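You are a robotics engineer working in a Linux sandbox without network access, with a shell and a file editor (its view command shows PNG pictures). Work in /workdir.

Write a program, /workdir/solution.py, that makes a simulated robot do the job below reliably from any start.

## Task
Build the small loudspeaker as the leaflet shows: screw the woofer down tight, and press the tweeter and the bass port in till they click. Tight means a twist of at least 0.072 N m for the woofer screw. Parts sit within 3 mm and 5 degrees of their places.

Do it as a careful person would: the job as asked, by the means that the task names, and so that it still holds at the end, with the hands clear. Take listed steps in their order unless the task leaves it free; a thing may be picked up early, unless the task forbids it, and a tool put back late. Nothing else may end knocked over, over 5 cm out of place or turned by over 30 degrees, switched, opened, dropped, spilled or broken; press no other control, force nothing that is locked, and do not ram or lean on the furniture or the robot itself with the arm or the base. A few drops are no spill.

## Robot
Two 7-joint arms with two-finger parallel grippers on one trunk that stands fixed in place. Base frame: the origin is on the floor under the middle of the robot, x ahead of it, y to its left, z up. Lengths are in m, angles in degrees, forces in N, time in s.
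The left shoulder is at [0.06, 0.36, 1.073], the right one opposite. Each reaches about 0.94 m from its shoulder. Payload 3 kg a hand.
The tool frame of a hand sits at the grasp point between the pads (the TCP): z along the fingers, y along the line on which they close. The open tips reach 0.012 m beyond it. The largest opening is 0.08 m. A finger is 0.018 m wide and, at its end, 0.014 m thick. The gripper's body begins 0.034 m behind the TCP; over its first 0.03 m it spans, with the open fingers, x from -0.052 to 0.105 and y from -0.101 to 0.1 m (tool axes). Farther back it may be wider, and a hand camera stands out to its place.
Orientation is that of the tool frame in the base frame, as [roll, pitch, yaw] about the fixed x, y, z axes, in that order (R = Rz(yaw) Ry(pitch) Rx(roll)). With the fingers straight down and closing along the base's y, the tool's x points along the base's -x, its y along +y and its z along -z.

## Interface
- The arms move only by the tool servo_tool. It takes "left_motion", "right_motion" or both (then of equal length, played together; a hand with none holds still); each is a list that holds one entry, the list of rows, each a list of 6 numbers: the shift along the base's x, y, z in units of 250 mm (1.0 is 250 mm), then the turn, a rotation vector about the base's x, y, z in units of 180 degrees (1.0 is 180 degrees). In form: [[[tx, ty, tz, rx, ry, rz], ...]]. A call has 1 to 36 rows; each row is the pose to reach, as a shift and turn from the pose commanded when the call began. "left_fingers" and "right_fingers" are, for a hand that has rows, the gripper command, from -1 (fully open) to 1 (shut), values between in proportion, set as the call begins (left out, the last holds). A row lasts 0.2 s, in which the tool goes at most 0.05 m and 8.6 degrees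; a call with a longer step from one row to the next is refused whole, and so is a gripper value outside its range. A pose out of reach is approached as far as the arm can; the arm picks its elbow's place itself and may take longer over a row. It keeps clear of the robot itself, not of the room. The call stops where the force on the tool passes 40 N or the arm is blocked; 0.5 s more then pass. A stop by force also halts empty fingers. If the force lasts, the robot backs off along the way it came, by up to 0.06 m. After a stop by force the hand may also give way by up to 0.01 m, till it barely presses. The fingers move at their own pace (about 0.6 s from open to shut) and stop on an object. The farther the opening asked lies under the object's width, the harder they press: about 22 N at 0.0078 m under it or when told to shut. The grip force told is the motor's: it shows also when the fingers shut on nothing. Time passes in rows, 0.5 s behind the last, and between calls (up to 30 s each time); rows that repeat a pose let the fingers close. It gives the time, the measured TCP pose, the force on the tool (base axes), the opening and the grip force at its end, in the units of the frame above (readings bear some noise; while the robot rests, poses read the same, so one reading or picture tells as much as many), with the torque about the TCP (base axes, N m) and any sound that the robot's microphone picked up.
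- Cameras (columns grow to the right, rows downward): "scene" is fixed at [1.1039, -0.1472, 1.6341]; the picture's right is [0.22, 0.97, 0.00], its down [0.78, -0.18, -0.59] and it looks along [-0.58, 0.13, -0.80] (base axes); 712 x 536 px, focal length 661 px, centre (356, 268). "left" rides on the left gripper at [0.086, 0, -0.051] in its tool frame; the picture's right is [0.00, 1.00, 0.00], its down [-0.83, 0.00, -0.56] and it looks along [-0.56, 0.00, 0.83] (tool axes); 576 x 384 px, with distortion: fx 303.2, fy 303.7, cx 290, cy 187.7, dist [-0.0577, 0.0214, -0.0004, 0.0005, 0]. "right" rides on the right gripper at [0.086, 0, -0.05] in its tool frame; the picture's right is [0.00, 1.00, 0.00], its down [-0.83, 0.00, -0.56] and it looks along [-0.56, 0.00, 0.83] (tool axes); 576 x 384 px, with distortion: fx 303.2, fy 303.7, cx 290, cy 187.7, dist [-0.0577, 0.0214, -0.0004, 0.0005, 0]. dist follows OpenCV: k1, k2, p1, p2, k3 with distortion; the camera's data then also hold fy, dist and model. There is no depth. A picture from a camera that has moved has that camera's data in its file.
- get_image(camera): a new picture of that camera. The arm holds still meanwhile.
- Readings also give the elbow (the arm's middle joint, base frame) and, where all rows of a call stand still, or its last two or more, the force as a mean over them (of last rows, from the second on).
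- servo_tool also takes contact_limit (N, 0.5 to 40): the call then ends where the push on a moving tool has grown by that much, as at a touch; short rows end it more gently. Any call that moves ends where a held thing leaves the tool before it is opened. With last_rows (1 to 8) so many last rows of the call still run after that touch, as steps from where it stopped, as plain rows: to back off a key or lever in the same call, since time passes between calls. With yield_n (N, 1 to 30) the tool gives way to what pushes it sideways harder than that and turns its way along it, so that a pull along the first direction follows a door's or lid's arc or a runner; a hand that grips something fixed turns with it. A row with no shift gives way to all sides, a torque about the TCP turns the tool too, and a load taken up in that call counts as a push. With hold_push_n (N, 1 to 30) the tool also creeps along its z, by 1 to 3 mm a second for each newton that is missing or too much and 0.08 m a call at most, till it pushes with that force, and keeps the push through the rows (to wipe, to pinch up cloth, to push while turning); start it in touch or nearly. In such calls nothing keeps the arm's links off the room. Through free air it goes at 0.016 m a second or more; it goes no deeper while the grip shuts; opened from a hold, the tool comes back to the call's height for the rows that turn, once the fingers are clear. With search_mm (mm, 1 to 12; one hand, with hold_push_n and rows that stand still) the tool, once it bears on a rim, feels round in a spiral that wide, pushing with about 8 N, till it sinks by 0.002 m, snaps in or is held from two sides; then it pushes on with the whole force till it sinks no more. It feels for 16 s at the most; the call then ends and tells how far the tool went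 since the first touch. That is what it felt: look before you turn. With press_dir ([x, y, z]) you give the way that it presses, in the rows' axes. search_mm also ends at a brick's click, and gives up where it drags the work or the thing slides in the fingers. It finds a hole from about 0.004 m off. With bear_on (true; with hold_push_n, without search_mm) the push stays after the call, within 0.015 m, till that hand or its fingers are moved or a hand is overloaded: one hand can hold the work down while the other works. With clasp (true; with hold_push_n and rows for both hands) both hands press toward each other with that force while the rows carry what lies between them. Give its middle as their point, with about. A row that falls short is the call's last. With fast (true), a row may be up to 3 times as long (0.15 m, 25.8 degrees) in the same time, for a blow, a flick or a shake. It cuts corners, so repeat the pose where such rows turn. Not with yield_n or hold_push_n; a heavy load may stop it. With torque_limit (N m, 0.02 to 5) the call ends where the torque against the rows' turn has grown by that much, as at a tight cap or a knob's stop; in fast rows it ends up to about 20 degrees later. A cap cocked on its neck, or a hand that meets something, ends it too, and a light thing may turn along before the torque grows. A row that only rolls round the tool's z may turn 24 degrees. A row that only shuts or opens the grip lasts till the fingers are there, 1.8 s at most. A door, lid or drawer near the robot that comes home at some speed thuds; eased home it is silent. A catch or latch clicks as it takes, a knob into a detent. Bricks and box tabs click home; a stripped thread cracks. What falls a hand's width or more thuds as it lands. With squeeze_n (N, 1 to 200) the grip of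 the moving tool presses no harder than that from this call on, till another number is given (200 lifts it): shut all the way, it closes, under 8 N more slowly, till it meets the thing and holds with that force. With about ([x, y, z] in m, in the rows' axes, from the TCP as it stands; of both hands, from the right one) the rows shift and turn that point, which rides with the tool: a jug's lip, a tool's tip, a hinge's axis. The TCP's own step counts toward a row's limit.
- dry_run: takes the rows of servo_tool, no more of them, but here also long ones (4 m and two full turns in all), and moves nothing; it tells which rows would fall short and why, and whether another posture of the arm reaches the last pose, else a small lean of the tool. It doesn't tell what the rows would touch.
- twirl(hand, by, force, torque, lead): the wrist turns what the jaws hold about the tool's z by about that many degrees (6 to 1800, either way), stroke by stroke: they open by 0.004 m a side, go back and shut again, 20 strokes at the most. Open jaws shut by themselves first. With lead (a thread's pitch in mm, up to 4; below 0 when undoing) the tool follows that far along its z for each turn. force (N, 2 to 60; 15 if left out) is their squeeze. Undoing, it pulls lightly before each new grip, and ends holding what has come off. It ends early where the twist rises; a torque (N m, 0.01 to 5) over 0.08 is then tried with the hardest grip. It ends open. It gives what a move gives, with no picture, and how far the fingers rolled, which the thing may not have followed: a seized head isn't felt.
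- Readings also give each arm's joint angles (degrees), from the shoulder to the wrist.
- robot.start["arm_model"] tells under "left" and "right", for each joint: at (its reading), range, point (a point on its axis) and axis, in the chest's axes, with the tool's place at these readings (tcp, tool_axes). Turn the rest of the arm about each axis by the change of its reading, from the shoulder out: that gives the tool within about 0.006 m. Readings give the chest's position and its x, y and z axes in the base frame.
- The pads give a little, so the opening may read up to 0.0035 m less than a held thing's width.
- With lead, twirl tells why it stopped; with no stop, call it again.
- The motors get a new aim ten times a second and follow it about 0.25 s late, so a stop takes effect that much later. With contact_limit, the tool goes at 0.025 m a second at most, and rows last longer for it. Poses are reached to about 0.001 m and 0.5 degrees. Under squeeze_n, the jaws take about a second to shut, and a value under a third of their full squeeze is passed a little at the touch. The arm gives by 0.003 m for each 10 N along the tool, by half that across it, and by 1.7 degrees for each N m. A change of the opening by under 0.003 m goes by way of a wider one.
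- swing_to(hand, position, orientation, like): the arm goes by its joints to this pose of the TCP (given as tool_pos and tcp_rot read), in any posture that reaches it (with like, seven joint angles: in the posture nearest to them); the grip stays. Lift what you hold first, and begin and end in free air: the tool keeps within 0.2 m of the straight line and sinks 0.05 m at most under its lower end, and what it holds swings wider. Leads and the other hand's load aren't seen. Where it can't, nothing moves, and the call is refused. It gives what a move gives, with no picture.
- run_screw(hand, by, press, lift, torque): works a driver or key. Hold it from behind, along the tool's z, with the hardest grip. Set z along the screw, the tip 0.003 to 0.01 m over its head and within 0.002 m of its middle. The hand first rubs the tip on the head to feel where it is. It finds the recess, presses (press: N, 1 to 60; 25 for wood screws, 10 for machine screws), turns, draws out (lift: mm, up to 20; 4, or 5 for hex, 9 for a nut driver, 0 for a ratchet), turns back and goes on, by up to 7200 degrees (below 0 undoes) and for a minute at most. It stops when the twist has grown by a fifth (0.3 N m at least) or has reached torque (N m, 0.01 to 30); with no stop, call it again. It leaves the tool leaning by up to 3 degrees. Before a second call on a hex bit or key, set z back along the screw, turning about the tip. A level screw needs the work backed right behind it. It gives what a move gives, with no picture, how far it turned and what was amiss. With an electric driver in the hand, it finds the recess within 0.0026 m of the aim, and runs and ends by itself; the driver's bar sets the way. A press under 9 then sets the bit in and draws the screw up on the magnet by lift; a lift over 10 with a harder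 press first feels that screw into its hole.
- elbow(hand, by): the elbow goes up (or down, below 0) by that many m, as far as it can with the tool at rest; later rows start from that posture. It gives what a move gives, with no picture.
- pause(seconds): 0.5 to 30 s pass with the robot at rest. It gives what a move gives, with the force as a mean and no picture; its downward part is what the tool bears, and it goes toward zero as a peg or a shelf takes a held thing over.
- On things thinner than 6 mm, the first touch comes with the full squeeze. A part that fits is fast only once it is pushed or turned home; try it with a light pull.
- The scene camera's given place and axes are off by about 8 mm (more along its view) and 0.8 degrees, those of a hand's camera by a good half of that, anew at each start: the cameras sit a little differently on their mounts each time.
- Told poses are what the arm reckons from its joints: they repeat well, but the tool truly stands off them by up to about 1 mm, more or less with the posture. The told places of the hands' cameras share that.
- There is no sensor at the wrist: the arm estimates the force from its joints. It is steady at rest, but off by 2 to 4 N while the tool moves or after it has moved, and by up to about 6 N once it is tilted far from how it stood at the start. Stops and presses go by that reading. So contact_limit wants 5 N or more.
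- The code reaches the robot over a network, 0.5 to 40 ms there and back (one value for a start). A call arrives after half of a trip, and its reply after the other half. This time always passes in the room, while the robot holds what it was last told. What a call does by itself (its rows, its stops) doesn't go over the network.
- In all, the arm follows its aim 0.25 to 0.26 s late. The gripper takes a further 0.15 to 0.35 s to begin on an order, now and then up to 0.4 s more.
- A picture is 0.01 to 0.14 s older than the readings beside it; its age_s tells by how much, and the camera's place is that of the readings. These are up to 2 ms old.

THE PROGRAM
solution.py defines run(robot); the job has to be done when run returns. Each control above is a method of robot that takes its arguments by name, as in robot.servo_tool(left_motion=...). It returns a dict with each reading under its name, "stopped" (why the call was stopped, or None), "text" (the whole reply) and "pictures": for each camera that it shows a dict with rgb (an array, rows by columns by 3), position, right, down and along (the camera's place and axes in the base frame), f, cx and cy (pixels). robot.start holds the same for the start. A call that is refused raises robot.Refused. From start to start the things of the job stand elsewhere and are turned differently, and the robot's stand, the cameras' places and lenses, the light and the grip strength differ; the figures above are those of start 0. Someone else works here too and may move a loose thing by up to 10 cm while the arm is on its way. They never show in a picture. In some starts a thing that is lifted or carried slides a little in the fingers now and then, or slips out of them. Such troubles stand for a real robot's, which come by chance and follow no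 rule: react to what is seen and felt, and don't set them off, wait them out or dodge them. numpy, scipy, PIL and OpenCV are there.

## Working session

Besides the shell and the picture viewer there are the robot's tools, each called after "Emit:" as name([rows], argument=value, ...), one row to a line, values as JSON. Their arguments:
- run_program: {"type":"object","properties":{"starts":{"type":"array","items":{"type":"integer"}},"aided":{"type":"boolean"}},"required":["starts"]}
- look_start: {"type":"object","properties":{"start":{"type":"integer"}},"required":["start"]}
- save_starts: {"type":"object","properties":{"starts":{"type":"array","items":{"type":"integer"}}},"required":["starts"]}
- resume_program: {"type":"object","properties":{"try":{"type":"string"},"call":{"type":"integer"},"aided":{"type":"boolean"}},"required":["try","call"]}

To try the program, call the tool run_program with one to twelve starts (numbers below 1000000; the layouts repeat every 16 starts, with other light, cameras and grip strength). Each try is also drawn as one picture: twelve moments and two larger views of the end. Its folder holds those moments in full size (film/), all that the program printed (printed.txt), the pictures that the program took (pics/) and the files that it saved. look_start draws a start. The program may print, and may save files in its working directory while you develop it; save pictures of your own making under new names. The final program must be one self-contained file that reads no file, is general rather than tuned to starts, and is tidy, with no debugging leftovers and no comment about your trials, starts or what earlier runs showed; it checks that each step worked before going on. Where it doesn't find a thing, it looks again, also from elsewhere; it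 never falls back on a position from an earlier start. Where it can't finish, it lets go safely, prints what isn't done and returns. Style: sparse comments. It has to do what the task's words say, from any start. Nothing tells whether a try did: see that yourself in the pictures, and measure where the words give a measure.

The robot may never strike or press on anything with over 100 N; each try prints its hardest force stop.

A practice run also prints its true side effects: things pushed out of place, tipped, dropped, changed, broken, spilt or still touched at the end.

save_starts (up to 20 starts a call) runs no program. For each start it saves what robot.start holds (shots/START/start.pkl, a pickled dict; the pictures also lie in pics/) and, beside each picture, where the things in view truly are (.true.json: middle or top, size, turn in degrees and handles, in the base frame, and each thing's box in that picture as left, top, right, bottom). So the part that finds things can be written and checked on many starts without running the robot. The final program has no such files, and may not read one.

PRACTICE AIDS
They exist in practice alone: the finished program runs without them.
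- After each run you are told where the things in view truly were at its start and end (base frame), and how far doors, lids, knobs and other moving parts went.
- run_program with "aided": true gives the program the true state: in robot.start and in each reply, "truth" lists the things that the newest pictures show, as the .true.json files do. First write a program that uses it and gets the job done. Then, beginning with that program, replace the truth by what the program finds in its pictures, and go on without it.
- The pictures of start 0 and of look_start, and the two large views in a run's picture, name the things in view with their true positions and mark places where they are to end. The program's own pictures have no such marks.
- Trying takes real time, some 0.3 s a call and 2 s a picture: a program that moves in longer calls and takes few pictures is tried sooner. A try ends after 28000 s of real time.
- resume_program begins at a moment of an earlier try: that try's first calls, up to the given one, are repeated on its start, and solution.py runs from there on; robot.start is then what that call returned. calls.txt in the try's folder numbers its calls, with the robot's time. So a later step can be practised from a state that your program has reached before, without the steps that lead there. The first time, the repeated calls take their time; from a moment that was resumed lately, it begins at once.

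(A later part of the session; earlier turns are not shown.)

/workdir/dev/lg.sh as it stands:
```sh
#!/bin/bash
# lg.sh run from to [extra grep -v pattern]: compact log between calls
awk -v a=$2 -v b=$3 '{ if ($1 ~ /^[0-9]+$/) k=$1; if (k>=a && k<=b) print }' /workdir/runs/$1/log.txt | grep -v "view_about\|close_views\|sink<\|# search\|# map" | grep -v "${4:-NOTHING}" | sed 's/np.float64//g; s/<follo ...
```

```bash
cd /workdir && cat src/d2_fitting.py src/d3_search.py
```

```text
# ---------------------------------------------------------------- fitting models to pictures

REACH = np.arange(-12, 13)
SURE, FAIR, LIKELY, FAINT = 0.45, 0.35, 0.28, 0.23


class View:
    """A picture of a hand's camera; mount is the shared estimate of how that camera sits off its told place."""

    def __init__(self, picture, mount, fingers):
        self.mount, self.fingers = mount, fingers
        self.told = np.array(picture['position'], float)
        self.told_axes = Rotation.from_matrix(np.array([picture[key] for key in ('right', 'down', 'along')]).T)
        self.focal = np.array([picture['f'], picture.get('fy', picture['f'])])
        self.middle = np.array([picture['cx'], picture['cy']])
        self.lens = picture.get('dist', np.zeros(5))
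        self.rgb = cv2.GaussianBlur(picture['rgb'].astype(np.float32), (0, 0), 0.7)
        self.grey = self.rgb.mean(2)
        self.size = np.array(self.grey.shape[::-1])
        self.level = cv2.GaussianBlur(self.grey, (0, 0), 4) + 10
        self.slopes = np.dstack([cv2.Scharr(channel, -1, *way) / 32 for way in ((1, 0), (0, 1))
                                 for channel in (self.grey, self.rgb[..., 0] - self.rgb[..., 2])])
        speck = cv2.cornerMinEigenVal(np.log(self.grey + 10), 5)
        warmth = (self.rgb[..., 0] - self.rgb[..., 2]) / (self.grey + 20)
        self.tones = np.dstack([np.log(self.grey + 10), warmth, np.sqrt(speck.clip(0))])
        self.settle()

    def settle(self):
        self.eye = self.told + self.told_axes.apply(self.mount[:3])
        self.axes = (self.told_axes * Rotation.from_rotvec(self.mount[3:])).as_matrix()

    def pixels(self, points):
        x, y, z = np.moveaxis((points - self.eye) @ self.axes, -1, 0)
        x, y = x / z.clip(MM), y / z.clip(MM)
        r = np.minimum(x * x + y * y, 4)
        k1, k2, p1, p2, k3 = self.lens
        scale = 1 + r * (k1 + r * (k2 + r * k3)) + 2 * p1 * y + 2 * p2 * x
        return np.stack([x * scale + p2 * r, y * scale + p1 * r], -1) * self.focal + self.middle

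    def shows(self, pixels, margin=3):
        return ((pixels > margin) & (pixels < self.size - 1 - margin)).all(-1)

    def mask(self, things, level=TABLE):
        """Nil where the fingers show, or parts of the things that rise above a level; one elsewhere."""
        mask = np.ones(self.grey.shape, np.float32)
        for thing in things + self.fingers:
            for solid in SOLIDS[thing.kind]:
                points = thing.world(solid.surface())
                points = points[((points - self.eye) @ self.axes)[:, 2] > 0.25 * length(points - self.eye)]
                if len(points) and points[:, 2].max() > level + 4 * MM:
                    cv2.fillConvexPoly(mask, cv2.convexHull(np.int32(self.pixels(points).round())), 0)
        return cv2.erode(mask, np.ones((7, 7)))

    def cast(self, things, rays):
        """Depth, paint and a number for the face that each ray meets first."""
        depths, paints, faces = np.full(len(rays), np.inf), np.full(len(rays), GREY), np.full(len(rays), -1)
        for number, thing in enumerate(things + self.fingers):
            look = LOOKS[thing.kind]
            to = centre(thing) - self.eye
            near = np.flatnonzero(to @ to - (rays @ to) ** 2 < look.radius ** 2)
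            if len(near):
                depth, face = look.cast((self.eye - thing.p) @ thing.R, rays[near] @ thing.R)
                first = depth < depths[near]
                near, face = near[first], face[first]
                depths[near], paints[near], faces[near] = depth[first], look.paints[face], face + 100 * number
        return depths, paints, faces


def sample(image, pixels):
    return cv2.remap(image, pixels.astype(np.float32), None, cv2.INTER_LINEAR)


class Edges:
    """The edges that a thing should show in a view, among other things."""

    def __init__(self, view, thing, others, every=1):
        points, ways = LOOKS[thing.kind].contours((view.eye - thing.p) @ thing.R)
        points, ways = thing.world(points[::every]), ways[::every] @ thing.R.T
        keep = view.shows(view.pixels(points))
        points, ways = points[keep], ways[keep]
        far = length(points - view.eye)
        rays = (points - view.eye) / far[:, None]
        aside = np.cross(ways, rays)
        aside /= length(aside)[:, None]
        depths, paints, faces = (part.reshape(2, -1) for part in view.cast(
            [thing, *others], np.vstack([rays - 4e-4 * aside, rays + 4e-4 * aside])))
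        metal = (paints == METAL).any(0)
        contrast = (COLOURS[paints[1]] - COLOURS[paints[0]]) * [1, 1.5]
        keep = (np.where(metal, faces[0] != faces[1], length(contrast) > 0.2) & (paints != FINGER).all(0)
                & (np.abs(depths.min(0) - far) < 4 * MM))
        self.view, self.points, self.metal = view, points[keep], metal[keep]
        self.contrast = contrast[keep] / length(contrast[keep])[:, None].clip(1e-9)
        self.at = view.pixels(self.points)
        self.rates = (view.pixels(self.points[:, None] + 1e-5 * np.eye(3)) - self.at[:, None]) / 1e-5
        across = np.einsum('nk,nkj->nj', ways[keep], self.rates)[:, ::-1] * [1, -1]
        sign = np.sign(np.einsum('nk,nkj,nj->n', aside[keep], self.rates, across))
        self.across = across * (sign / length(across))[:, None]

    def __len__(self):
        return len(self.points)

    def answers(self, pixels):
        """How clearly the picture shows each edge at some pixels (edges, pixels, 2)."""
        slopes = sample(self.view.slopes, pixels) / sample(self.view.level, self.at[:, None]).clip(10)[..., None]
        u, v = self.across.T[..., None, None].astype(np.float32)
        across, along = slopes[..., :2] * u + slopes[..., 2:] * v, slopes[..., :2] * v - slopes[..., 2:] * u
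        contrast = np.where(self.metal[:, None], [1, 0], self.contrast)[:, None]
        across, along = (across * contrast).sum(2), (along * contrast).sum(2)
        return np.where(self.metal[:, None], np.abs(across), across) - 0.7 * np.abs(along)

    def peaks(self):
        """Where (px) and how clearly the picture has edges like these nearby."""
        answers = self.answers(self.at[:, None] + REACH[:, None] * self.across[:, None])
        before, at, after = answers[:, :-2], answers[:, 1:-1], answers[:, 2:]
        peak = (at > before) & (at >= after)
        return REACH[1:-1] + peak * 0.5 * (after - before) / (2 * at - before - after).clip(1e-9), peak * clearness(at)

    def pulls(self, p, R):
        """Pixels that the edges move for a shift along and a turn about the axes of a frame, and for a swelling."""
        pull = np.einsum('nkj,nj->nk', self.rates, self.across)
        return np.c_[pull @ R, np.cross(self.points - p, pull) @ R, ((self.points - p) * pull).sum(1)]


def clearness(answers):
    square = answers.clip(0) ** 2
    return square / (square + 0.04 ** 2)


def settle(pulls, offsets, strengths, spread, start, widths):
    """The change that best lays edges on their peaks, given its expected spread round start; and each edge's match."""
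    change = np.zeros(len(spread))
    scaled = pulls * spread
    for width in widths:
        shares = strengths * np.exp(-0.5 * ((offsets - (pulls @ change)[:, None]) / width) ** 2)
        shares /= shares.sum(1, keepdims=True) + 0.1
        weights = 0.2 / max(width, 1) ** 2
        change = start + spread * np.linalg.solve(
            scaled.T @ (scaled * shares.sum(1)[:, None]) * weights + np.eye(len(spread)),
            scaled.T @ (shares * (offsets - (pulls @ start)[:, None])).sum(1) * weights)
    return change, (strengths * np.exp(-0.5 * (offsets - (pulls @ change)[:, None]) ** 2)).max(1)


def nudged(thing, change, p, R):
    spin = Rotation.from_rotvec(R @ change[3:]).as_matrix()
    return Thing(thing.kind, p + R @ change[:3] + spin @ (thing.p - p), spin @ thing.R)


def spread_of(*mm_and_degrees):
    return np.array(mm_and_degrees) * np.repeat([MM, np.pi / 180], 3)


def refine(thing, views, others, spread, frame=None, width=3):
    """The pose near a thing's that fits the views best, and the share of its edges that show there.

    Its size is left a little free, since the model's own errors would else be taken for distance."""
    look = LOOKS[thing.kind]
    p, R = frame or (centre(thing), np.eye(3))
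    total = np.zeros(6)
    for widths in (np.geomspace(width, 1.2, 8), np.geomspace(1.5, 0.8, 4)):
        edges = [each for each in (Edges(view, nudged(thing, total, p, R), others) for view in views) if len(each)]
        if not edges:
            return 0.0, thing
        offsets, strengths = np.concatenate([each.peaks() for each in edges], 1)
        change, match = settle(np.vstack([each.pulls(p + R @ total[:3], R) for each in edges]), offsets, strengths,
                               np.r_[spread, 0.4 * MM / look.radius], np.r_[-total, 0], widths)
        total += change[:6]
    return match.sum() / (len(match) + 10), nudged(thing, total, p, R)


def slide(thing, views, others, changes, frame=None, every=1):
    """The best of some small changes of a thing's pose, and the share of its edges that show there."""
    p, R = frame or (thing.p, np.eye(3))
    total, count = np.zeros(len(changes)), 10
    for view in views:
        edges = Edges(view, thing, others, every)
        if len(edges):
            moves = np.concatenate([np.tile(R.T, (len(edges), 1, 1)), np.cross(R.T, (edges.points - p)[:, None])], 1)
            total += clearness(edges.answers(edges.at[:, None] + changes @ (moves @ edges.rates))).sum(0)
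            count += len(edges)
    return total.max() / count, nudged(thing, changes[total.argmax()], p, R)


def changes_of(x=(0,), y=(0,), z=(0,), roll=(0,), pitch=(0,), yaw=(0,)):
    return spread_of(1, 1, 1, 1, 1, 1) * grid(x, y, z, roll, pitch, yaw)


def span(reach, step=1.0):
    return np.arange(-round(reach / step), round(reach / step) + 1) * step


def best(fits, margin=0.0):
    """The best of some (share, thing) pairs; the first has a lead."""
    fits = list(fits)
    return fits[np.argmax([share + margin * (i == 0) for i, (share, _) in enumerate(fits)])]


def track(thing, views, others, spread, changes, frame=None):
    """Fits a thing where it is expected, or after one of the changes if that is clearly better."""
    starts = thing, slide(thing, views, others, changes, frame, 1 + len(LOOKS[thing.kind].edges) // 300)[1]
    return best([refine(start, views, others, spread, frame) for start in starts], 0.06)


def pitched(thing, angle, frame):
    return nudged(thing, spread_of(0, 0, 0, 0, angle, 0), *frame)


def refit(thing, views, others, frame):
    """Fits a held thing anew; frame is the tool's, moved to where the pads pinch it."""
    step = np.degrees(0.6 * MM / max(length(thing.p - frame[0]), 0.02))
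    spread = spread_of(1, 0.5, 2, 2, 2, 1)
    changes = changes_of(z=range(-2, 6), roll=span(4 * step, step), pitch=span(max(6 * step, 4), step))
    fit = track(thing, views, others, spread, changes, frame)
    if fit[0] > (SURE if thing.kind == 'driver' else 0.55):
        return fit
    changes = changes_of(x=span(4.5, 1.5), z=np.arange(-3, 13, 1.5), pitch=span(5, 2 * step))
    return best([fit] + [track(pitched(thing, angle, frame), views, others, spread, changes, frame)
                         for angle in span(30, 10)], 0.1)


def refit_screw(screw, views, others, frame):
    """A screw has few edges, so every tilt is tried; it counts less the farther it is from the last."""
    shifts = dict(y=span(0.5, 0.5), z=np.arange(-3, 6, 0.4))
    starts = [screw, slide(screw, views, others, changes_of(**shifts), frame)[1]] + [
        slide(pitched(screw, angle, frame), views, others, changes_of(roll=span(12, 3), **shifts), frame)[1]
        for angle in span(90, 6)]
    fits = [refine(start, views, others, spread_of(0.4, 0.4, 0.5, 1, 1, 1), frame, 2) for start in starts]
    return max(fits, key=lambda fit: fit[0] - min(0.006 * length(turn_between(screw.R, fit[1].R)), 0.1)
               - 0.01 * length(fit[1].within(screw.p, screw.R).p) / MM)


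def fit_mount(mount, cabinet, views, others, reach):
    """Fits a camera's mount to its views of the cabinet, which may be off by reach (mm)."""
    spread = np.r_[spread_of(20, 20, 0, 0, 0, 5), spread_of(4, 4, 8, 0.5, 0.5, 0.5)]
    start = np.r_[np.zeros(6), -mount]
    shifts = changes_of(span(reach, reach / 4), span(reach, reach / 4), span(reach, reach / 2))
    rows, misses = [np.eye(12)], [np.zeros(12)]
    for view in views:
        view.settle()
        seen = slide(cabinet, [view], others, shifts, every=3)[1]
        share, seen = refine(seen, [view], others, spread_of(5, 5, 5, 0.5, 0.5, 2))
        if share > SURE:
            edges = Edges(view, seen, others)
            miss = ((edges.at - view.pixels(cabinet.world((edges.points - seen.p) @ seen.R))) * edges.across).sum(1)
            pulls = np.c_[edges.pulls(cabinet.p, np.eye(3))[:, :6], -edges.pulls(view.eye, view.axes)[:, :6]]
            rows.append(0.15 * pulls * spread)
            misses.append(0.15 * (miss - pulls @ start))
    mount += (start + spread * np.linalg.lstsq(np.vstack(rows), np.concatenate(misses), rcond=None)[0])[6:]
    for view in views:
        view.settle()


# ---------------------------------------------------------------- searching the table

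CELL = 2 * MM
FIELD = np.stack(np.meshgrid(np.arange(0.24, 1.06, CELL), np.arange(-0.3, 0.6, CELL), indexing='ij'), -1)
TONES = np.c_[np.log(COLOURS[:, 0] + 0.05), 2 * COLOURS[:, 1] / (COLOURS[:, 0] + 0.1)]


@dataclass
class Rest:
    """A way to lie still: the height (mm) that shows best from above, the turn after which it looks the same,
    its tilt and its spin about its own axis."""
    height: float
    period: float = 360
    tilt: float = 0
    spin: float = 0


RESTS = {
    'cabinet': [Rest(100, 180)], 'leaflet': [Rest(0, 360, 60, 90)], 'stand': [Rest(70, 180)], 'rack': [Rest(27, 180)],
    'block': [Rest(24, 180), Rest(36, 180, 90, 90)], 'hand driver': [Rest(22, 360, 90)],
    'driver': [Rest(42, 360, 90, spin) for spin in (0, 180, -90)],
    'woofer': [Rest(38, 90), Rest(35, 360, 66), Rest(14, 90, 180)],
    'port': [Rest(60, 1), Rest(22, 360, 85), Rest(30, 1, 180)],
    'tweeter': [Rest(22, 1), Rest(24, 360, 68), Rest(14, 1, 180)],
    'screw': [Rest(18, 1), Rest(4, 360, 81), Rest(4, 1, 180)],
}


def level_at(height):
    return np.insert(FIELD, 2, height, axis=2)


def overhead(views, masks, height):
    """The views' mean tones on a level plane, against the table's and without what the masks hide; and where seen."""
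    points = level_at(height)
    total, count = 0, 0
    for view, mask in zip(views, masks):
        pixels = view.pixels(points)
        free = sample(mask, pixels)[..., None] * view.shows(pixels)[..., None]
        total, count = total + free * sample(view.tones, pixels), count + free
    tones = (total / count.clip(0.5))[count[..., 0] >= count.max() / 3]
    table = np.median(tones[tones[:, 1] <= np.percentile(tones[:, 1], 30)], 0)
    return np.float32((total - table * count) / (count + 0.3)), count[..., 0] > 0.5


def table_top(views, things):
    """Two opposite corners of the table, as far as it shows bare."""
    picture, seen = overhead(views, [view.mask(things) for view in views], TABLE)
    bright, warm, speck = np.moveaxis(picture, -1, 0)
    bare = seen & (np.abs(bright) < 0.3) & (np.abs(warm) < 0.04) & (speck < 0.003)
    points = FIELD[cv2.morphologyEx(np.uint8(bare), cv2.MORPH_OPEN, np.ones((7, 7))) > 0]
    if len(points) < 3000:
        raise Trouble('the table is not in sight')
    return np.percentile(points, [0.1, 99.9], axis=0)


def contrasts(tones):
    return np.tanh((tones - cv2.GaussianBlur(tones, (0, 0), 4)) * np.float32([5, 8]))


def from_above(thing, height):
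    """Contrasts of a thing seen from above, round its centre, as far as they lie near a height."""
    look = LOOKS[thing.kind]
    steps = span(look.radius + 6 * CELL, CELL)
    eye = centre(thing) + UP * 5
    depths, faces = look.cast((eye - thing.p) @ thing.R, (grid(steps, steps, (-5,)) + 1e-7) @ thing.R)
    hit = np.isfinite(depths).reshape(len(steps), -1)
    tones = (TONES[look.paints[faces]] - TONES[GREY]).reshape(*hit.shape, 2) * hit[..., None]
    sharp = np.abs(eye[2] - 5 * depths - height).reshape(hit.shape) < 0.04
    return contrasts(np.float32(tones)) * cv2.dilate(np.uint8(sharp), np.ones((11, 11)))[..., None]


def summits(score, count):
    tops = np.argwhere((score >= cv2.dilate(score, np.ones((13, 13)))) & (score > 0))
    return [tuple(top) for top in tops[np.argsort(-score[tuple(tops.T)])[:count]]]


def seeds(kind, rest, views, masks, level, region, count):
    """Poses in a region of the field where it looks most like a thing at rest on a level."""
    model = Thing(kind, np.zeros(3), turn(0, rest.tilt) @ turn(rest.spin))
    model.p[2] = level - model.world(LOOKS[kind].edges[:, :3])[:, 2].min() * (kind != 'leaflet')
    template = from_above(model, level + rest.height * MM)
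    picture = overhead(views, masks, level + rest.height * MM)[0]
    size = len(template)
    yaws = np.arange(0, rest.period, min(15, 900 / size))
    if kind == 'screw':
        scores = (cv2.GaussianBlur(picture[..., 2], (0, 0), 1) - 1.5 * cv2.GaussianBlur(picture[..., 2], (0, 0), 9))[None]
    else:
        picture = contrasts(picture[..., :2])
        turned = [cv2.warpAffine(template, cv2.getRotationMatrix2D((size // 2,) * 2, yaw, 1), (size, size)) for yaw in yaws]
        scores = np.array([sum(cv2.filter2D(picture[..., i], -1, each[..., i], borderType=cv2.BORDER_CONSTANT)
                               for i in (0, 1)) for each in turned])
    for top in summits(scores.max(0) * region, count):
        R = turn(yaws[scores[:, top[0], top[1]].argmax()])
        yield model.carried(np.r_[FIELD[top], 0] - R @ centre(model) * [1, 1, 0], R)


def spun(thing, angle):
    return nudged(thing, spread_of(0, 0, 0, 0, 0, angle), centre(thing), np.eye(3))


def near(thing, views, others, reach, angles=(0,)):
    """The best fit within reach (mm) of a thing that rests, turned by one of the angles: (share, thing)."""
    steps = span(reach, max(1, reach / 10))
    every = 1 + len(LOOKS[thing.kind].edges) // 150
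    thing = best(slide(spun(thing, angle), views, others, changes_of(steps, steps), every=every) for angle in angles)[1]
    fit = refine(thing, views, others, spread_of(3, 3, 0, 0, 0, 5))
    if thing.kind in GRIPS and not thing.upright:
        fit = best([fit, refine(fit[1], views, others, spread_of(3, 3, 3, 8, 8, 8), width=5)], 0.06)
    return fit


def weighed(fit, views, known):
    """A fit counts less where little of the thing shows, and not at all inside another thing."""
    share, thing = fit
    seen = sum(len(Edges(view, thing, known)) for view in views)
    apart = clearance(as_balls(thing.surface()), known) > -(3.5 if thing.kind in GRIPS else 10) * MM
    return share * apart * seen / (seen + 50), thing


def stands(thing):
    return thing.upright and thing.p[2] < TABLE + 0.01


def ranked(fits):
    """The fits that do not overlap better ones, best first."""
    fits = sorted(fits, key=lambda fit: -fit[0] - 0.06 * stands(fit[1]))
    centres = [centre(thing) for _, thing in fits]
    return [(share, thing) for i, (share, thing) in enumerate(fits)
            if all(length(centres[i] - other) > LOOKS[thing.kind].radius for other in centres[:i])]


def search(kind, views, known, level, region, count=1, fits=()):
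    """Adds fits of a kind of thing, resting in any way on a level, till so many are good."""
    masks = [view.mask(known, level) for view in views]
    for rest in RESTS[kind]:
        fits = ranked(fits)
        if sum(share > SURE - 0.1 * (kind == 'screw' and stands(thing)) for share, thing in fits) >= count:
            break
        angles = (-3, 0, 3) if rest.period > 1 else (0,)
        if rest.tilt and rest.period > 1 and LOOKS[kind].radius < 0.06:
            angles = range(0, 360, 15)
        reach = 40 if kind == 'leaflet' else 10 if rest.tilt else 6
        fits += [weighed(near(seed, views, known, reach, angles), views, known)
                 for seed in seeds(kind, rest, views, masks, level, region, 2 + 3 * count)]
    return ranked(fits)
```

```bash
cd /workdir && W=190 dev/lg.sh 054_start0 145 290 | grep -v "move<go\|park" | head -150
```

```text
146 l move<approach<grasp<drag<make_room [0.5549,0.0773,0.8576] [179.9,-0.1,-179.9] w0.0304 q[21,23,8,123,-6,35,34] 
147 pic 38 left grasp<drag<make_room
   # locate 0.66 cabinet err [ 1.6 -0.8  0. ] yaw 0.0 tilt 0.0/0
148 l feel<grasp<drag<make_room [0.5571,0.0767,0.8318] [179.9,-0.1,-179.9] w0.0304 q[22,26,8,122,-7,32,34] 
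149 l feel<grasp<drag<make_room [0.556,0.0768,0.8279] [179.9,0.0,-179.9] w0.0304 q[22,26,8,122,-7,32,34] 
150 l fingers<grasp<drag<make_room [0.5559,0.0775,0.8276] [179.9,-0.1,179.4] w0.02 q[22,26,8,122,-7,32,34] 
151 l fingers<grasp<drag<make_room [0.5558,0.0775,0.8276] [179.9,0.0,179.4] w0.02 q[22,26,8,122,-7,32,34] 
152 l move<drag<make_room [0.5262,0.0763,0.8275] [-179.9,0.1,-179.8] w0.02 q[23,23,8,128,-7,29,36] 
153 l fingers<release<drag<make_room [0.5261,0.0763,0.8275] [-180.0,0.1,-179.7] w0.031 q[23,23,8,128,-7,29,36] 
154 l rise<release<drag<make_room [0.5249,0.0758,0.8578] [-180.0,0.1,179.8] w0.031 q[22,19,9,128,-6,32,35] 
155 pic 39 left drag<make_room
   # locate 0.66 cabinet err [ 1.3 -0.3  0. ] yaw -0.2 tilt 0.0/0
157 r move<approach<grasp<take [0.6204,-0.0259,0.8411] [179.8,14.1,-22.2] w0.019 q[21,40,9,95,6,55,-134] 
158 r move<approach<grasp<take [0.6302,0.002,0.7836] [-179.8,14.8,-9.9] w0.019 q[23,51,9,84,3,57,-142] 
159 pic 40 right grasp<take
   # locate 0.65 screw err [ 0.3 -0.7  0. ] yaw -1.0 tilt 0.0/0
160 r feel<grasp<take [0.6306,0.0022,0.7597] [-179.8,14.8,-9.9] w0.019 q[23,54,9,83,3,56,-143] 
161 r feel<grasp<take [0.6303,0.0011,0.7525] [-179.8,14.8,-9.9] w0.019 q[23,54,9,82,3,55,-143] 
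162 r fingers<grasp<take [0.6303,0.0011,0.7526] [-179.8,14.8,-9.9] w0.008 q[23,54,9,82,3,55,-143] 
163 r fingers<grasp<take [0.6303,0.0011,0.7526] [-179.8,14.8,-9.9] w0.008 q[23,54,9,82,3,55,-143] 
   # place (0,(48.000000000000064),(0.002))
164 r move<aim<gauge_beside<fit [0.631,0.0014,0.873] [-179.8,14.8,-9.9] w0.008 q[22,42,11,85,3,65,-141] 
165 r move<aim<gauge_beside<fit [0.5741,0.0173,0.872] [-179.9,14.7,37.7] w0.0 q[23,38,16,92,-10,66,-175] ['heard: thud','stopped in row 10 (right hand): the held thing left the tool; the com
166 r move<aim<gauge_beside<fit [0.5742,0.0173,0.8719] [-179.8,14.7,37.7] w0.01 q[23,38,16,92,-10,66,-175] 
   # SETBACK Trouble('the screw left the fingers') 
197 r move<approach<grasp<take<lay_out [0.6617,0.0294,0.9206] [179.9,-9.7,-19.9] w0.032 q[21,37,16,90,-23,50,-112] 
198 r move<approach<grasp<take<lay_out [0.6687,0.0453,0.7745] [-180.0,-9.8,-14.0] w0.032 q[24,54,14,84,-29,39,-113] 
199 pic 52 right grasp<take<lay_out
   # locate 0.46 screw err [-0.6 -0.1  0.9] yaw -58.8 tilt 81.0/81
200 r feel<grasp<take<lay_out [0.6678,0.0474,0.7503] [179.9,-9.7,-14.0] w0.032 q[24,57,13,82,-29,38,-113] 
201 r feel<grasp<take<lay_out [0.6684,0.0472,0.7443] [180.0,-9.8,-14.0] w0.032 q[24,58,13,82,-30,38,-112] 
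202 r fingers<grasp<take<lay_out [0.6683,0.0468,0.7447] [180.0,-9.8,-14.0] w0.008 q[24,58,13,82,-30,38,-112] 
203 r fingers<grasp<take<lay_out [0.6684,0.0467,0.7447] [180.0,-9.8,-14.0] w0.008 q[24,58,13,82,-30,38,-112] 
204 r move<put_down<lay_out [0.6677,0.0467,0.9095] [179.9,-9.7,-14.0] w0.0 q[21,41,18,87,-25,50,-117] ['heard: thud']
205 r move<put_down<lay_out [0.6678,0.0466,0.9094] [179.9,-9.7,-13.5] w0.01 q[20,41,18,87,-25,50,-117] 
   # SETBACK Trouble('the screw left the fingers') 
243 r move<approach<grasp<take<lay_out [0.638,0.0018,0.9096] [-179.8,-5.0,0.1] w0.01 q[-4,40,43,98,-37,52,-126] 
244 r move<approach<grasp<take<lay_out [0.6621,0.0575,0.7744] [179.6,-9.9,-23.8] w0.032 q[15,59,28,80,-45,48,-95] 
245 pic 66 right grasp<take<lay_out
   # locate 0.49 screw err [ 1.4 -0.9  0.9] yaw -79.4 tilt 81.0/81
246 r feel<grasp<take<lay_out [0.661,0.0551,0.7504] [179.6,-9.9,-23.8] w0.032 q[16,61,27,79,-46,46,-95] 
247 r feel<grasp<take<lay_out [0.6609,0.0564,0.7444] [179.6,-9.9,-23.7] w0.032 q[16,62,26,79,-46,46,-95] 
248 r fingers<grasp<take<lay_out [0.6619,0.0559,0.7444] [179.6,-9.9,-23.7] w0.008 q[16,62,26,78,-46,46,-95] 
249 r fingers<grasp<take<lay_out [0.6619,0.0559,0.7444] [179.6,-9.9,-23.7] w0.008 q[16,62,26,78,-46,46,-95] 
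   # SETBACK NoWay('no free place for the screw') 
274 r move<put_down<set_down<empty_hands [0.3953,-0.0606,0.7927] [-179.8,-50.0,-30.5] w0.008 q[30,26,25,139,-86,60,-21] 
275 r move<put_down<set_down<empty_hands [0.396,-0.0621,0.7629] [-179.7,-50.0,-29.9] w0.008 q[31,31,23,137,-90,61,-18] 
276 r feel<put_down<set_down<empty_hands [0.3951,-0.0626,0.7473] [-179.8,-50.1,-30.0] w0.008 q[32,34,22,136,-92,61,-16] 
277 r fingers<release<put_down<set_down<empty_hands [0.3951,-0.0626,0.7473] [-179.8,-50.1,-30.0] w0.0192 q[32,34,22,136,-92,61,-16] 
278 r rise<release<put_down<set_down<empty_hands [0.3952,-0.0624,0.7771] [-179.7,-50.0,-30.0] w0.0192 q[31,28,24,138,-89,60,-19] 
279 pic 76 right put_down<set_down<empty_hands
   # locate 0.38 screw err [2.1 0.  6. ] yaw -80.7 tilt 40.8/81
280 r move<approach<grasp<take [0.4001,-0.0631,0.7832] [179.7,-20.3,-33.9] w0.0192 q[14,24,27,140,-70,32,-43] 
281 pic 77 right grasp<take
   # locate 0.31 screw err [ 6.8 -2.8  6. ] yaw -80.4 tilt 40.8/81
   # SETBACK NoWay('no way to take the screw') 
```

```bash
cd /workdir && W=190 dev/lg.sh 054_start3 70 335 "insert\|gauge\|<aim\|release\|park\|rise" | head -150
```

```text
78 pic 25 left fit
   # locate 0.71 cabinet err [-1.1 -0.5  0. ] yaw 0.3 tilt 0.0/0
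   # in_seat 0.89 woofer err [-0.3  0.3  0.1] yaw -0.3 tilt 0.4/0 off [-0.4 -0.1  0.1] 0.4
79 l move<approach<grasp<take [0.61,0.1338,0.7858] [179.9,-0.1,-179.9] w0.0192 q[23,34,0,116,0,30,22] 
80 pic 26 left grasp<take
   # locate 0.50 screw err [-1.1  0.6  0. ] yaw -13.0 tilt 0.0/0
81 l feel<grasp<take [0.6084,0.1332,0.7622] [180.0,-0.1,-179.9] w0.0192 q[23,38,0,116,0,27,22] 
82 l feel<grasp<take [0.6087,0.1331,0.7561] [180.0,-0.1,-179.9] w0.0192 q[23,38,0,115,0,27,22] 
83 l fingers<grasp<take [0.6093,0.134,0.7561] [180.0,-0.1,-179.9] w0.0078 q[23,38,0,115,0,27,22] 
84 l fingers<grasp<take [0.6093,0.134,0.7561] [180.0,-0.1,-179.9] w0.0078 q[23,38,0,115,0,27,22] 
   # place (0,(-128.0),(0.002))
   # SETBACK Trouble('the screw left the fingers') 
108 l move<approach<grasp<take [0.6295,0.0277,0.7835] [179.8,10.0,10.1] w0.0189 q[10,49,22,92,-14,50,-134] 
109 pic 36 left grasp<take
   # locate 0.52 screw err [-1.7 -0.3  0. ] yaw 80.0 tilt 0.0/0
110 l feel<grasp<take [0.6267,0.0297,0.7592] [179.8,10.0,10.1] w0.0189 q[10,51,22,92,-15,48,-134] 
111 l feel<grasp<take [0.6273,0.0293,0.7533] [179.9,10.0,10.1] w0.0189 q[10,52,22,92,-15,48,-134] 
112 l fingers<grasp<take [0.6274,0.0294,0.7534] [179.9,10.0,10.1] w0.0078 q[10,52,22,92,-15,48,-134] 
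113 l fingers<grasp<take [0.6274,0.0294,0.7534] [179.8,10.0,10.1] w0.0078 q[10,52,22,92,-15,48,-134] 
   # place (0,(40.00000000000001),(0.002))
   # locate 0.77 cabinet err [-1.7 -0.3  0. ] yaw 0.4 tilt 0.0/0
   # held 0.54 screw err [-2.1 -1.2  0.3] yaw 79.9 tilt 0.5/1
   # locate 0.76 cabinet err [-1.6  0.1  0. ] yaw 0.4 tilt 0.0/0
   # held 0.38 screw err [-1.3 -0.5  0. ] yaw 79.4 tilt 0.3/1
   # held 0.40 screw err [-1.3 -0.2  0.2] yaw 79.4 tilt 0.5/0
134 pic 40 left fit
   # locate 0.76 cabinet err [-1.5 -0.   0. ] yaw 0.4 tilt 0.0/0
   # in_seat 0.66 screw err [-1.3 -0.1 -0.1] yaw 23.4 tilt 0.1/0 off [ 0.1  0.1 -0.1] 0.0
135 l move<approach<grasp<take [0.3629,-0.052,0.7838] [-179.7,-10.1,40.0] w0.0189 q[38,28,15,130,-38,29,-54] 
136 pic 41 left grasp<take
   # locate 0.55 screw err [-1.8  0.4  0. ] yaw -75.0 tilt 0.0/0
137 l feel<grasp<take [0.3626,-0.0498,0.7595] [-179.6,-10.1,40.0] w0.0189 q[39,31,13,130,-40,26,-52] 
138 l feel<grasp<take [0.3626,-0.0508,0.7535] [-179.7,-10.1,40.0] w0.0189 q[40,32,13,129,-41,26,-52] 
139 l fingers<grasp<take [0.3626,-0.0508,0.7535] [-179.7,-10.1,40.0] w0.0078 q[40,32,13,129,-41,26,-52] 
140 l fingers<grasp<take [0.3626,-0.0508,0.7535] [-179.7,-10.1,40.0] w0.0078 q[40,32,13,129,-41,26,-52] 
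   # place (0,(-176.00000000000003),(0.002))
   # locate 0.72 cabinet err [-0.7  0.5  0. ] yaw 0.4 tilt 0.0/0
   # held 0.40 screw err [ 0.3  1.  -0.6] yaw -75.2 tilt 3.4/4
   # locate 0.66 cabinet err [-0.7 -0.1  0. ] yaw 0.4 tilt 0.0/0
   # held 0.44 screw err [0.2 1.3 0.2] yaw -75.4 tilt 0.2/1
   # held 0.30 screw err [0.4 1.3 0.2] yaw -75.8 tilt 0.4/1
161 pic 45 left fit
   # locate 0.67 cabinet err [-0.4  0.2  0. ] yaw 0.4 tilt 0.0/0
   # in_seat 0.59 screw err [ 0.2  0.3 -0.1] yaw -79.6 tilt 0.0/0 off [-0.2 -0.1 -0.1] 0.0
164 r move<approach<grasp<take [0.607,-0.1421,0.7828] [-179.9,-14.8,170.1] w0.0192 q[9,39,12,107,0,48,29] 
165 pic 46 right grasp<take
   # locate 0.49 screw err [0.4 0.  0. ] yaw -38.0 tilt 0.0/0
166 r feel<grasp<take [0.609,-0.143,0.7598] [-180.0,-14.7,170.1] w0.0192 q[9,42,11,106,-1,46,29] 
167 r feel<grasp<take [0.6093,-0.1426,0.7533] [179.8,-15.1,170.1] w0.0192 q[9,43,11,105,0,46,29] 
168 r fingers<grasp<take [0.6094,-0.1427,0.7535] [179.8,-15.1,170.1] w0.0078 q[9,43,11,105,0,46,29] 
169 r fingers<grasp<take [0.6094,-0.1427,0.7535] [179.8,-15.1,170.1] w0.0078 q[9,43,11,105,0,46,29] 
   # place (0,(-32.00000000000003),(0.002))
   # locate 0.68 cabinet err [-0.6  0.3  0. ] yaw -0.3 tilt 0.0/0
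   # held 0.30 screw err [ 0.3 -0.2 -1. ] yaw -37.6 tilt 1.2/1
   # locate 0.60 cabinet err [-0.  -0.4  0. ] yaw 0.3 tilt 0.0/0
   # held 0.38 screw err [0.5 0.1 0.3] yaw -38.3 tilt 0.7/0
   # held 0.28 screw err [-0.3 -0.6 -0.3] yaw -37.8 tilt 0.4/0
189 pic 50 right fit
   # locate 0.65 cabinet err [-0.2 -0.6  0. ] yaw 0.4 tilt 0.0/0
   # in_seat 0.52 screw err [-0.5 -0.9 -0.1] yaw -5.6 tilt 0.1/0 off [-0.1 -0.2 -0.1] 0.0
190 r move<approach<grasp<take [0.5617,-0.0339,0.9484] [179.5,-16.5,141.4] w0.0189 q[16,20,14,110,13,56,61] 
191 r move<approach<grasp<take [0.5779,0.1319,0.914] [179.7,-35.1,-69.9] w0.0189 q[41,55,19,59,-43,92,-47] 
192 r move<approach<grasp<take [0.5791,0.1313,0.7824] [179.9,-34.8,-69.6] w0.0189 q[42,67,16,57,-45,82,-43] 
193 pic 51 right grasp<take
   # locate 0.37 screw err [ 1.7 -5.8  0. ] yaw -19.0 tilt 0.0/180
194 r move<approach<grasp<take [0.5796,0.1309,0.8565] [179.9,-34.7,-69.6] w0.0189 q[40,60,20,60,-45,87,-44] 
195 r move<approach<grasp<take [0.5791,0.1262,0.783] [179.9,-40.0,-70.1] w0.0189 q[44,70,16,52,-47,88,-43] 
196 pic 52 right grasp<take
   # locate 0.39 screw err [ 1.  -3.7  0. ] yaw -19.0 tilt 0.0/180
197 r feel<grasp<take [0.5784,0.1295,0.7585] [179.9,-40.0,-70.0] w0.0189 q[45,74,15,47,-47,88,-43] 
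198 r feel<grasp<take [0.579,0.1285,0.7524] [-180.0,-39.9,-70.0] w0.0189 q[45,75,15,47,-47,87,-43] 
199 r fingers<grasp<take [0.5787,0.1286,0.7519] [179.9,-39.9,-70.0] w0.0026 q[45,75,15,47,-47,87,-43] 
200 r fingers<grasp<take [0.5787,0.1286,0.7519] [179.9,-39.9,-70.0] w0.0026 q[45,75,15,47,-47,87,-43] 
201 r fingers<grasp<take [0.5787,0.1286,0.7519] [179.9,-39.9,-70.0] w0.0189 q[45,75,15,47,-47,87,-43] 
   # SETBACK Trouble('the fingers missed the screw') 
225 r move<approach<grasp<take [0.5785,0.1313,0.7826] [-179.8,-34.9,-70.2] w0.0189 q[43,67,15,57,-44,82,-43] 
226 pic 62 right grasp<take
   # locate 0.38 screw err [ 1.6 -4.6  0. ] yaw -19.0 tilt 0.0/180
227 r move<approach<grasp<take [0.5785,0.1317,0.8578] [-179.7,-34.7,-70.2] w0.0189 q[42,59,16,60,-42,86,-45] 
228 r move<approach<grasp<take [0.5791,0.1266,0.782] [-180.0,-40.1,-70.1] w0.0189 q[46,70,12,52,-44,87,-44] 
229 pic 63 right grasp<take
   # locate 0.31 screw err [ 0.6 -3.   0. ] yaw -19.0 tilt 0.0/180
230 r feel<grasp<take [0.5784,0.1283,0.7578] [-180.0,-40.1,-70.0] w0.0189 q[46,74,12,48,-44,86,-44] 
231 r feel<grasp<take [0.5787,0.1285,0.752] [-180.0,-40.0,-70.0] w0.0189 q[47,75,12,47,-44,86,-44] 
232 r fingers<grasp<take [0.5787,0.1285,0.752] [-180.0,-40.0,-70.0] w0.0026 q[47,75,12,47,-44,86,-44] 
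233 r fingers<grasp<take [0.5787,0.1285,0.752] [-180.0,-40.0,-70.0] w0.0026 q[47,75,12,47,-44,86,-44] 
234 r fingers<grasp<take [0.5787,0.1285,0.752] [-180.0,-40.0,-70.0] w0.0185 q[47,75,12,47,-44,86,-44] 
   # SETBACK Trouble('the fingers missed the screw') 
263 r move<approach<grasp<take [0.5771,0.133,0.7772] [179.7,-35.2,-69.9] w0.0155 q[42,69,17,55,-46,84,-43] 
264 pic 75 right grasp<take
   # locate 0.45 screw err [-0.5  0.7 -4. ] yaw -17.8 tilt 177.8/180
265 r feel<grasp<take [0.5778,0.1317,0.7521] [179.8,-35.1,-69.8] w0.0155 q[42,72,16,53,-46,82,-42] 
266 r feel<grasp<take [0.5769,0.1316,0.7474] [179.7,-35.1,-69.8] w0.0155 q[43,72,16,53,-46,82,-42] 
267 r fingers<grasp<take [0.5769,0.1318,0.7478] [179.7,-35.1,-69.8] w0.0026 q[43,72,16,53,-46,82,-42] 
268 r fingers<grasp<take [0.5769,0.1317,0.7478] [179.7,-35.1,-69.8] w0.0026 q[43,72,16,53,-46,82,-42] 
   # way_to_place raised NoWay('no way to place the screw') last share 0.45
269 r move<put_down<set_down<empty_hands<fit [0.5773,0.1314,0.9419] [179.9,-35.2,-69.8] w0.0026 q[40,53,20,59,-44,94,-48] 
270 r move<put_down<set_down<empty_hands<fit [0.6023,0.1565,0.7665] [-179.8,4.9,-164.8] w0.0026 q[33,59,15,75,-22,44,41] 
271 r feel<put_down<set_down<empty_hands<fit [0.6024,0.1563,0.7511] [-179.8,4.9,-164.8] w0.0026 q[33,61,15,74,-22,43,41] 
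274 pic 76 right put_down<set_down<empty_hands<fit
   # locate raised Trouble('the screw is not where it was seen') last share 0.17
275 r fingers<take_back<put_down<set_down<empty_hands<fit [0.6025,0.1563,0.7815] [-179.8,4.9,-164.8] w0.0 q[32,57,15,76,-22,45,40] 
   # SETBACK Trouble('the screw is not where it was seen') 
   # SETBACK NoWay('no room to take the screw') 
```

```bash
cd /workdir && cat dev/fake.py; cat dev/l1.py | head -30; grep -n "# map\|# search screw" runs/054_start3/log.txt | tail -8 | cut -c1-420
```

```text
# kinematic stand-in for the robot: checks planning only
import sys,traceback; sys.path.insert(0,'/workdir/dev')
from tw import *
S=load_src(); Rot=S.Rotation
class V:
    def __init__(s,m): s.mount=m
S.Arm.view=lambda s,masked=False:V(s.mount)
S.Arm.see_gripped=S.Arm.see_held=S.Bench.locate=S.Bench.align=S.fit_mount=lambda *a:None
S.Bench.find_cabinet=lambda s,v:[t for t in W if t.kind=='cabinet'][0]
def map_large(s,v,h):
    if len(s.things)<2:
        s.things=[t for t in W if t.kind!='table']; s.corners=np.array([[.338,-.159+SH.get(N%16,0)],[1.06,.45]])
        s.floor=S.cv2.convexHull(np.float32(np.vstack([t.outline()[:,:2] for t in s.others()])))[:,0]
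S.Bench.map_large=map_large; S.Bench.map_parts=lambda *a:None
S.Bench.check_seat=lambda s,seat,v:s.filled.add(seat)
S.Bench.in_seat=lambda s,seat,v:(0,s.rider(seat))
S.Job.run_down=lambda *a:True
def world2(n):
    W=world(S,n)
    for t in W:
        if t.kind=='wall': t.p[1]=max(t.p[1],0.51)
        if t.kind=='hand driver': t.p=t.p-t.R[:,0]*0.054+S.UP*.0155; t.R=t.R@S.turn(0,90)
    return W
class Fake:
    class Refused(Exception): pass
    def __init__(s,n):
        s.start=pickle.load(open(f'/workdir/shots/{n}/start.pkl','rb')); s.n=0; s.worst={}; s.q6=99
    def arm(s,side): return s.job.arms[side=='left']
    def swing_to(s,hand,**k):
        arm=s.arm(hand); (np.linalg.norm(arm.pose[:3]-arm.home[:3])>.03) and print('[swing %s]'%sys._getframe(4).f_code.co_name,end=' '); return {hand+'_joint angles':np.array(k['like']),hand+'_tool_pos':k['position'],hand+'_tcp_rot':k['orientation']}
    def servo_tool(s,**kw):
        s.n+=1; side='left' if 'left_motion' in kw else 'right'; arm=s.arm(side)
        p0=arm.pose; q=arm.joints; last=p0; out={'stopped':None,'text':'snap' if sys._getframe(2).f_code.co_name=='press_home' else ''}
        for row in np.array(kw[side+'_motion'][0]):
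            R=Rot.from_rotvec(row[3:]*np.pi).as_matrix()@S.axes(p0); pose=arm.unwound(np.r_[p0[:3]+row[:3]*.25,Rot.from_matrix(R@S.DOWN).as_euler('ZYX',degrees=True)])
            assert np.linalg.norm(pose[:3]-last[:3])<=0.05 and np.degrees(Rot.from_matrix(R@S.axes(last).T).magnitude())<=8.6
            if np.abs(pose-last).max()>1e-6:
                qq,ok=arm.chain.solve(pose[None],q,last); q=qq[0]
                if not ok[0]: s.worst[sys._getframe(3).f_code.co_name]=(side,pose.round(2).tolist())
            last=pose
        out[side+'_tool_pos']=last[:3]; out[side+'_tcp_rot']=Rot.from_matrix(S.axes(last)).as_euler('xyz',degrees=True); out[side+'_joint angles']=np.degrees(q)
        if side+'_fingers' in kw:
            w=(1-kw[side+'_fingers'])*0.04
            if w==0:
                f=sys._getframe(3); w=f.f_locals['grip'].width/1000; arm.opening>w+.001 and print(side[0]+':'+f.f_locals['thing'].kind[:4],last[3:].round().astype(int).tolist(),end=' ')
            out[side+'_grip_width']=w; out[side+'_grasp_force']=20
        return out
def attempt(self,action,*a):
    try: action(*a); return True
    except S.Trouble as e: print('TROUBLE',e,[f.name for f in traceback.extract_tb(e.__traceback__)][2:]); self.failures+=2; return False
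S.Job.attempt=attempt
import os
if os.environ.get('SKEW'): S.GRIPS['screw'].skew=int(os.environ['SKEW'])
if __name__=='__main__':
  for N in map(int,sys.argv[1:]) if len(sys.argv)>1 else range(16):
    W=world2(N); r=Fake(N); r.job=S.Job(r); t0=time.time()
    print('==',N,end=' ')
    r.job.build()
    print('   calls',r.n,'time',round(time.time()-t0),r.worst,flush=True)
from h1 import *
def job_of(run,n):
    d=pk(run,n); st=pickle.load(open('/workdir/shots/%s/start.pkl'%run.split('start')[1],'rb'))
    class R:
        start=st
        class Refused(Exception): pass
    j=S.Job(R); j.readings.update(d['last']); s=d['state']; b=j.bench; T=lambda t:t and S.Thing(*t)
    b.things=[T(t) for t in s['things']]; b.corners,b.floor=s['corners'],s['floor']; b.filled,b.fast,j.tried=({S.SEATS[i] for i in s[k]} for k in('filled','fast','tried'))
    for a,h,p,m in zip(j.arms,s['held'],s['pinch'],s['mounts']): a.held,a.pinch=T(h),p; a.mount[:]=m
    return j,d
if __name__=='__main__':
    j,d=job_of('043_start15',10); t=j.bench.one('port'); print(t.p,t.R[:,2],t.tilt)
    g=S.LOOSE_GRIPS['port']; P,c=S.grasps(t,g); print(len(P)); H=S.posed(S.hand_balls(.08),P); ok=S.clearance(H,[j.bench.table])>.0015; print(ok.sum())
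    for o in j.bench.obstacles(t):
        k=S.clearance(H,[o])>.004; print(o.kind,o.p,(k&ok).sum())
    ok&=S.clearance(H,j.bench.obstacles(t))>.004; print(ok.sum())
368:   # search screw 9 [(np.float64(0.43), [603.0, 156.0, 750.0], 180), (np.float64(0.36), [490.0, 29.0, 850.0], 180), (np.float64(0.27), [657.0, 4.0, 732.0], 81), (np.float64(0.25), [766.0, 2.0, 732.0], 81), (np.float64(0.25), [482.0, 97.0, 832.0], 81), (np.float64(0.24), [523.0, 60.0, 830.0], 0)]
369:   # map [('cabinet', [526.0, -3.0]), ('leaflet', [580.0, 231.0]), ('stand', [717.0, 113.0]), ('driver', [717.0, 112.0]), ('block', [715.0, -28.0]), ('rack', [937.0, -13.0]), ('hand driver', [639.0, -82.0]), ('wall', [0.0, 510.0]), ('port', [388.0, -5.0]), ('tweeter', [411.0, 141.0])] doubts [(np.float64(0.43), 'screw', [603.0, 156.0, 750.0], 180), (np.float64(0.36), 'screw', [490.0, 29.0, 850.0], 180), (np.float
378:   # search screw 2 [(np.float64(0.32), [585.0, 154.0, 730.0], 76)]
384:   # search screw 2 [(np.float64(0.21), [485.0, 12.0, 832.0], 81)]
391:   # search screw 2 [(np.float64(0.14), [654.0, -6.0, 730.0], 0), (np.float64(0.17), [642.0, 24.0, 737.0], 94), (np.float64(0.0), [643.0, -13.0, 730.0], 0), (np.float64(0.0), [658.0, -27.0, 733.0], 83)]
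398:   # search screw 2 [(np.float64(0.14), [766.0, 6.0, 730.0], 0), (np.float64(0.17), [786.0, 7.0, 732.0], 81), (np.float64(0.0), [787.0, -14.0, 730.0], 0)]
404:   # search screw 2 [(np.float64(0.22), [477.0, 112.0, 732.0], 81), (np.float64(0.18), [468.0, 75.0, 832.0], 81), (np.float64(0.0), [468.0, 82.0, 730.0], 0)]
410:   # search screw 2 [(np.float64(0.2), [520.0, 75.0, 832.0], 81), (np.float64(0.19), [516.0, 74.0, 850.0], 180), (np.float64(0.14), [536.0, 70.0, 830.0], 0), (np.float64(0.13), [533.0, 44.0, 830.0], 0)]
```

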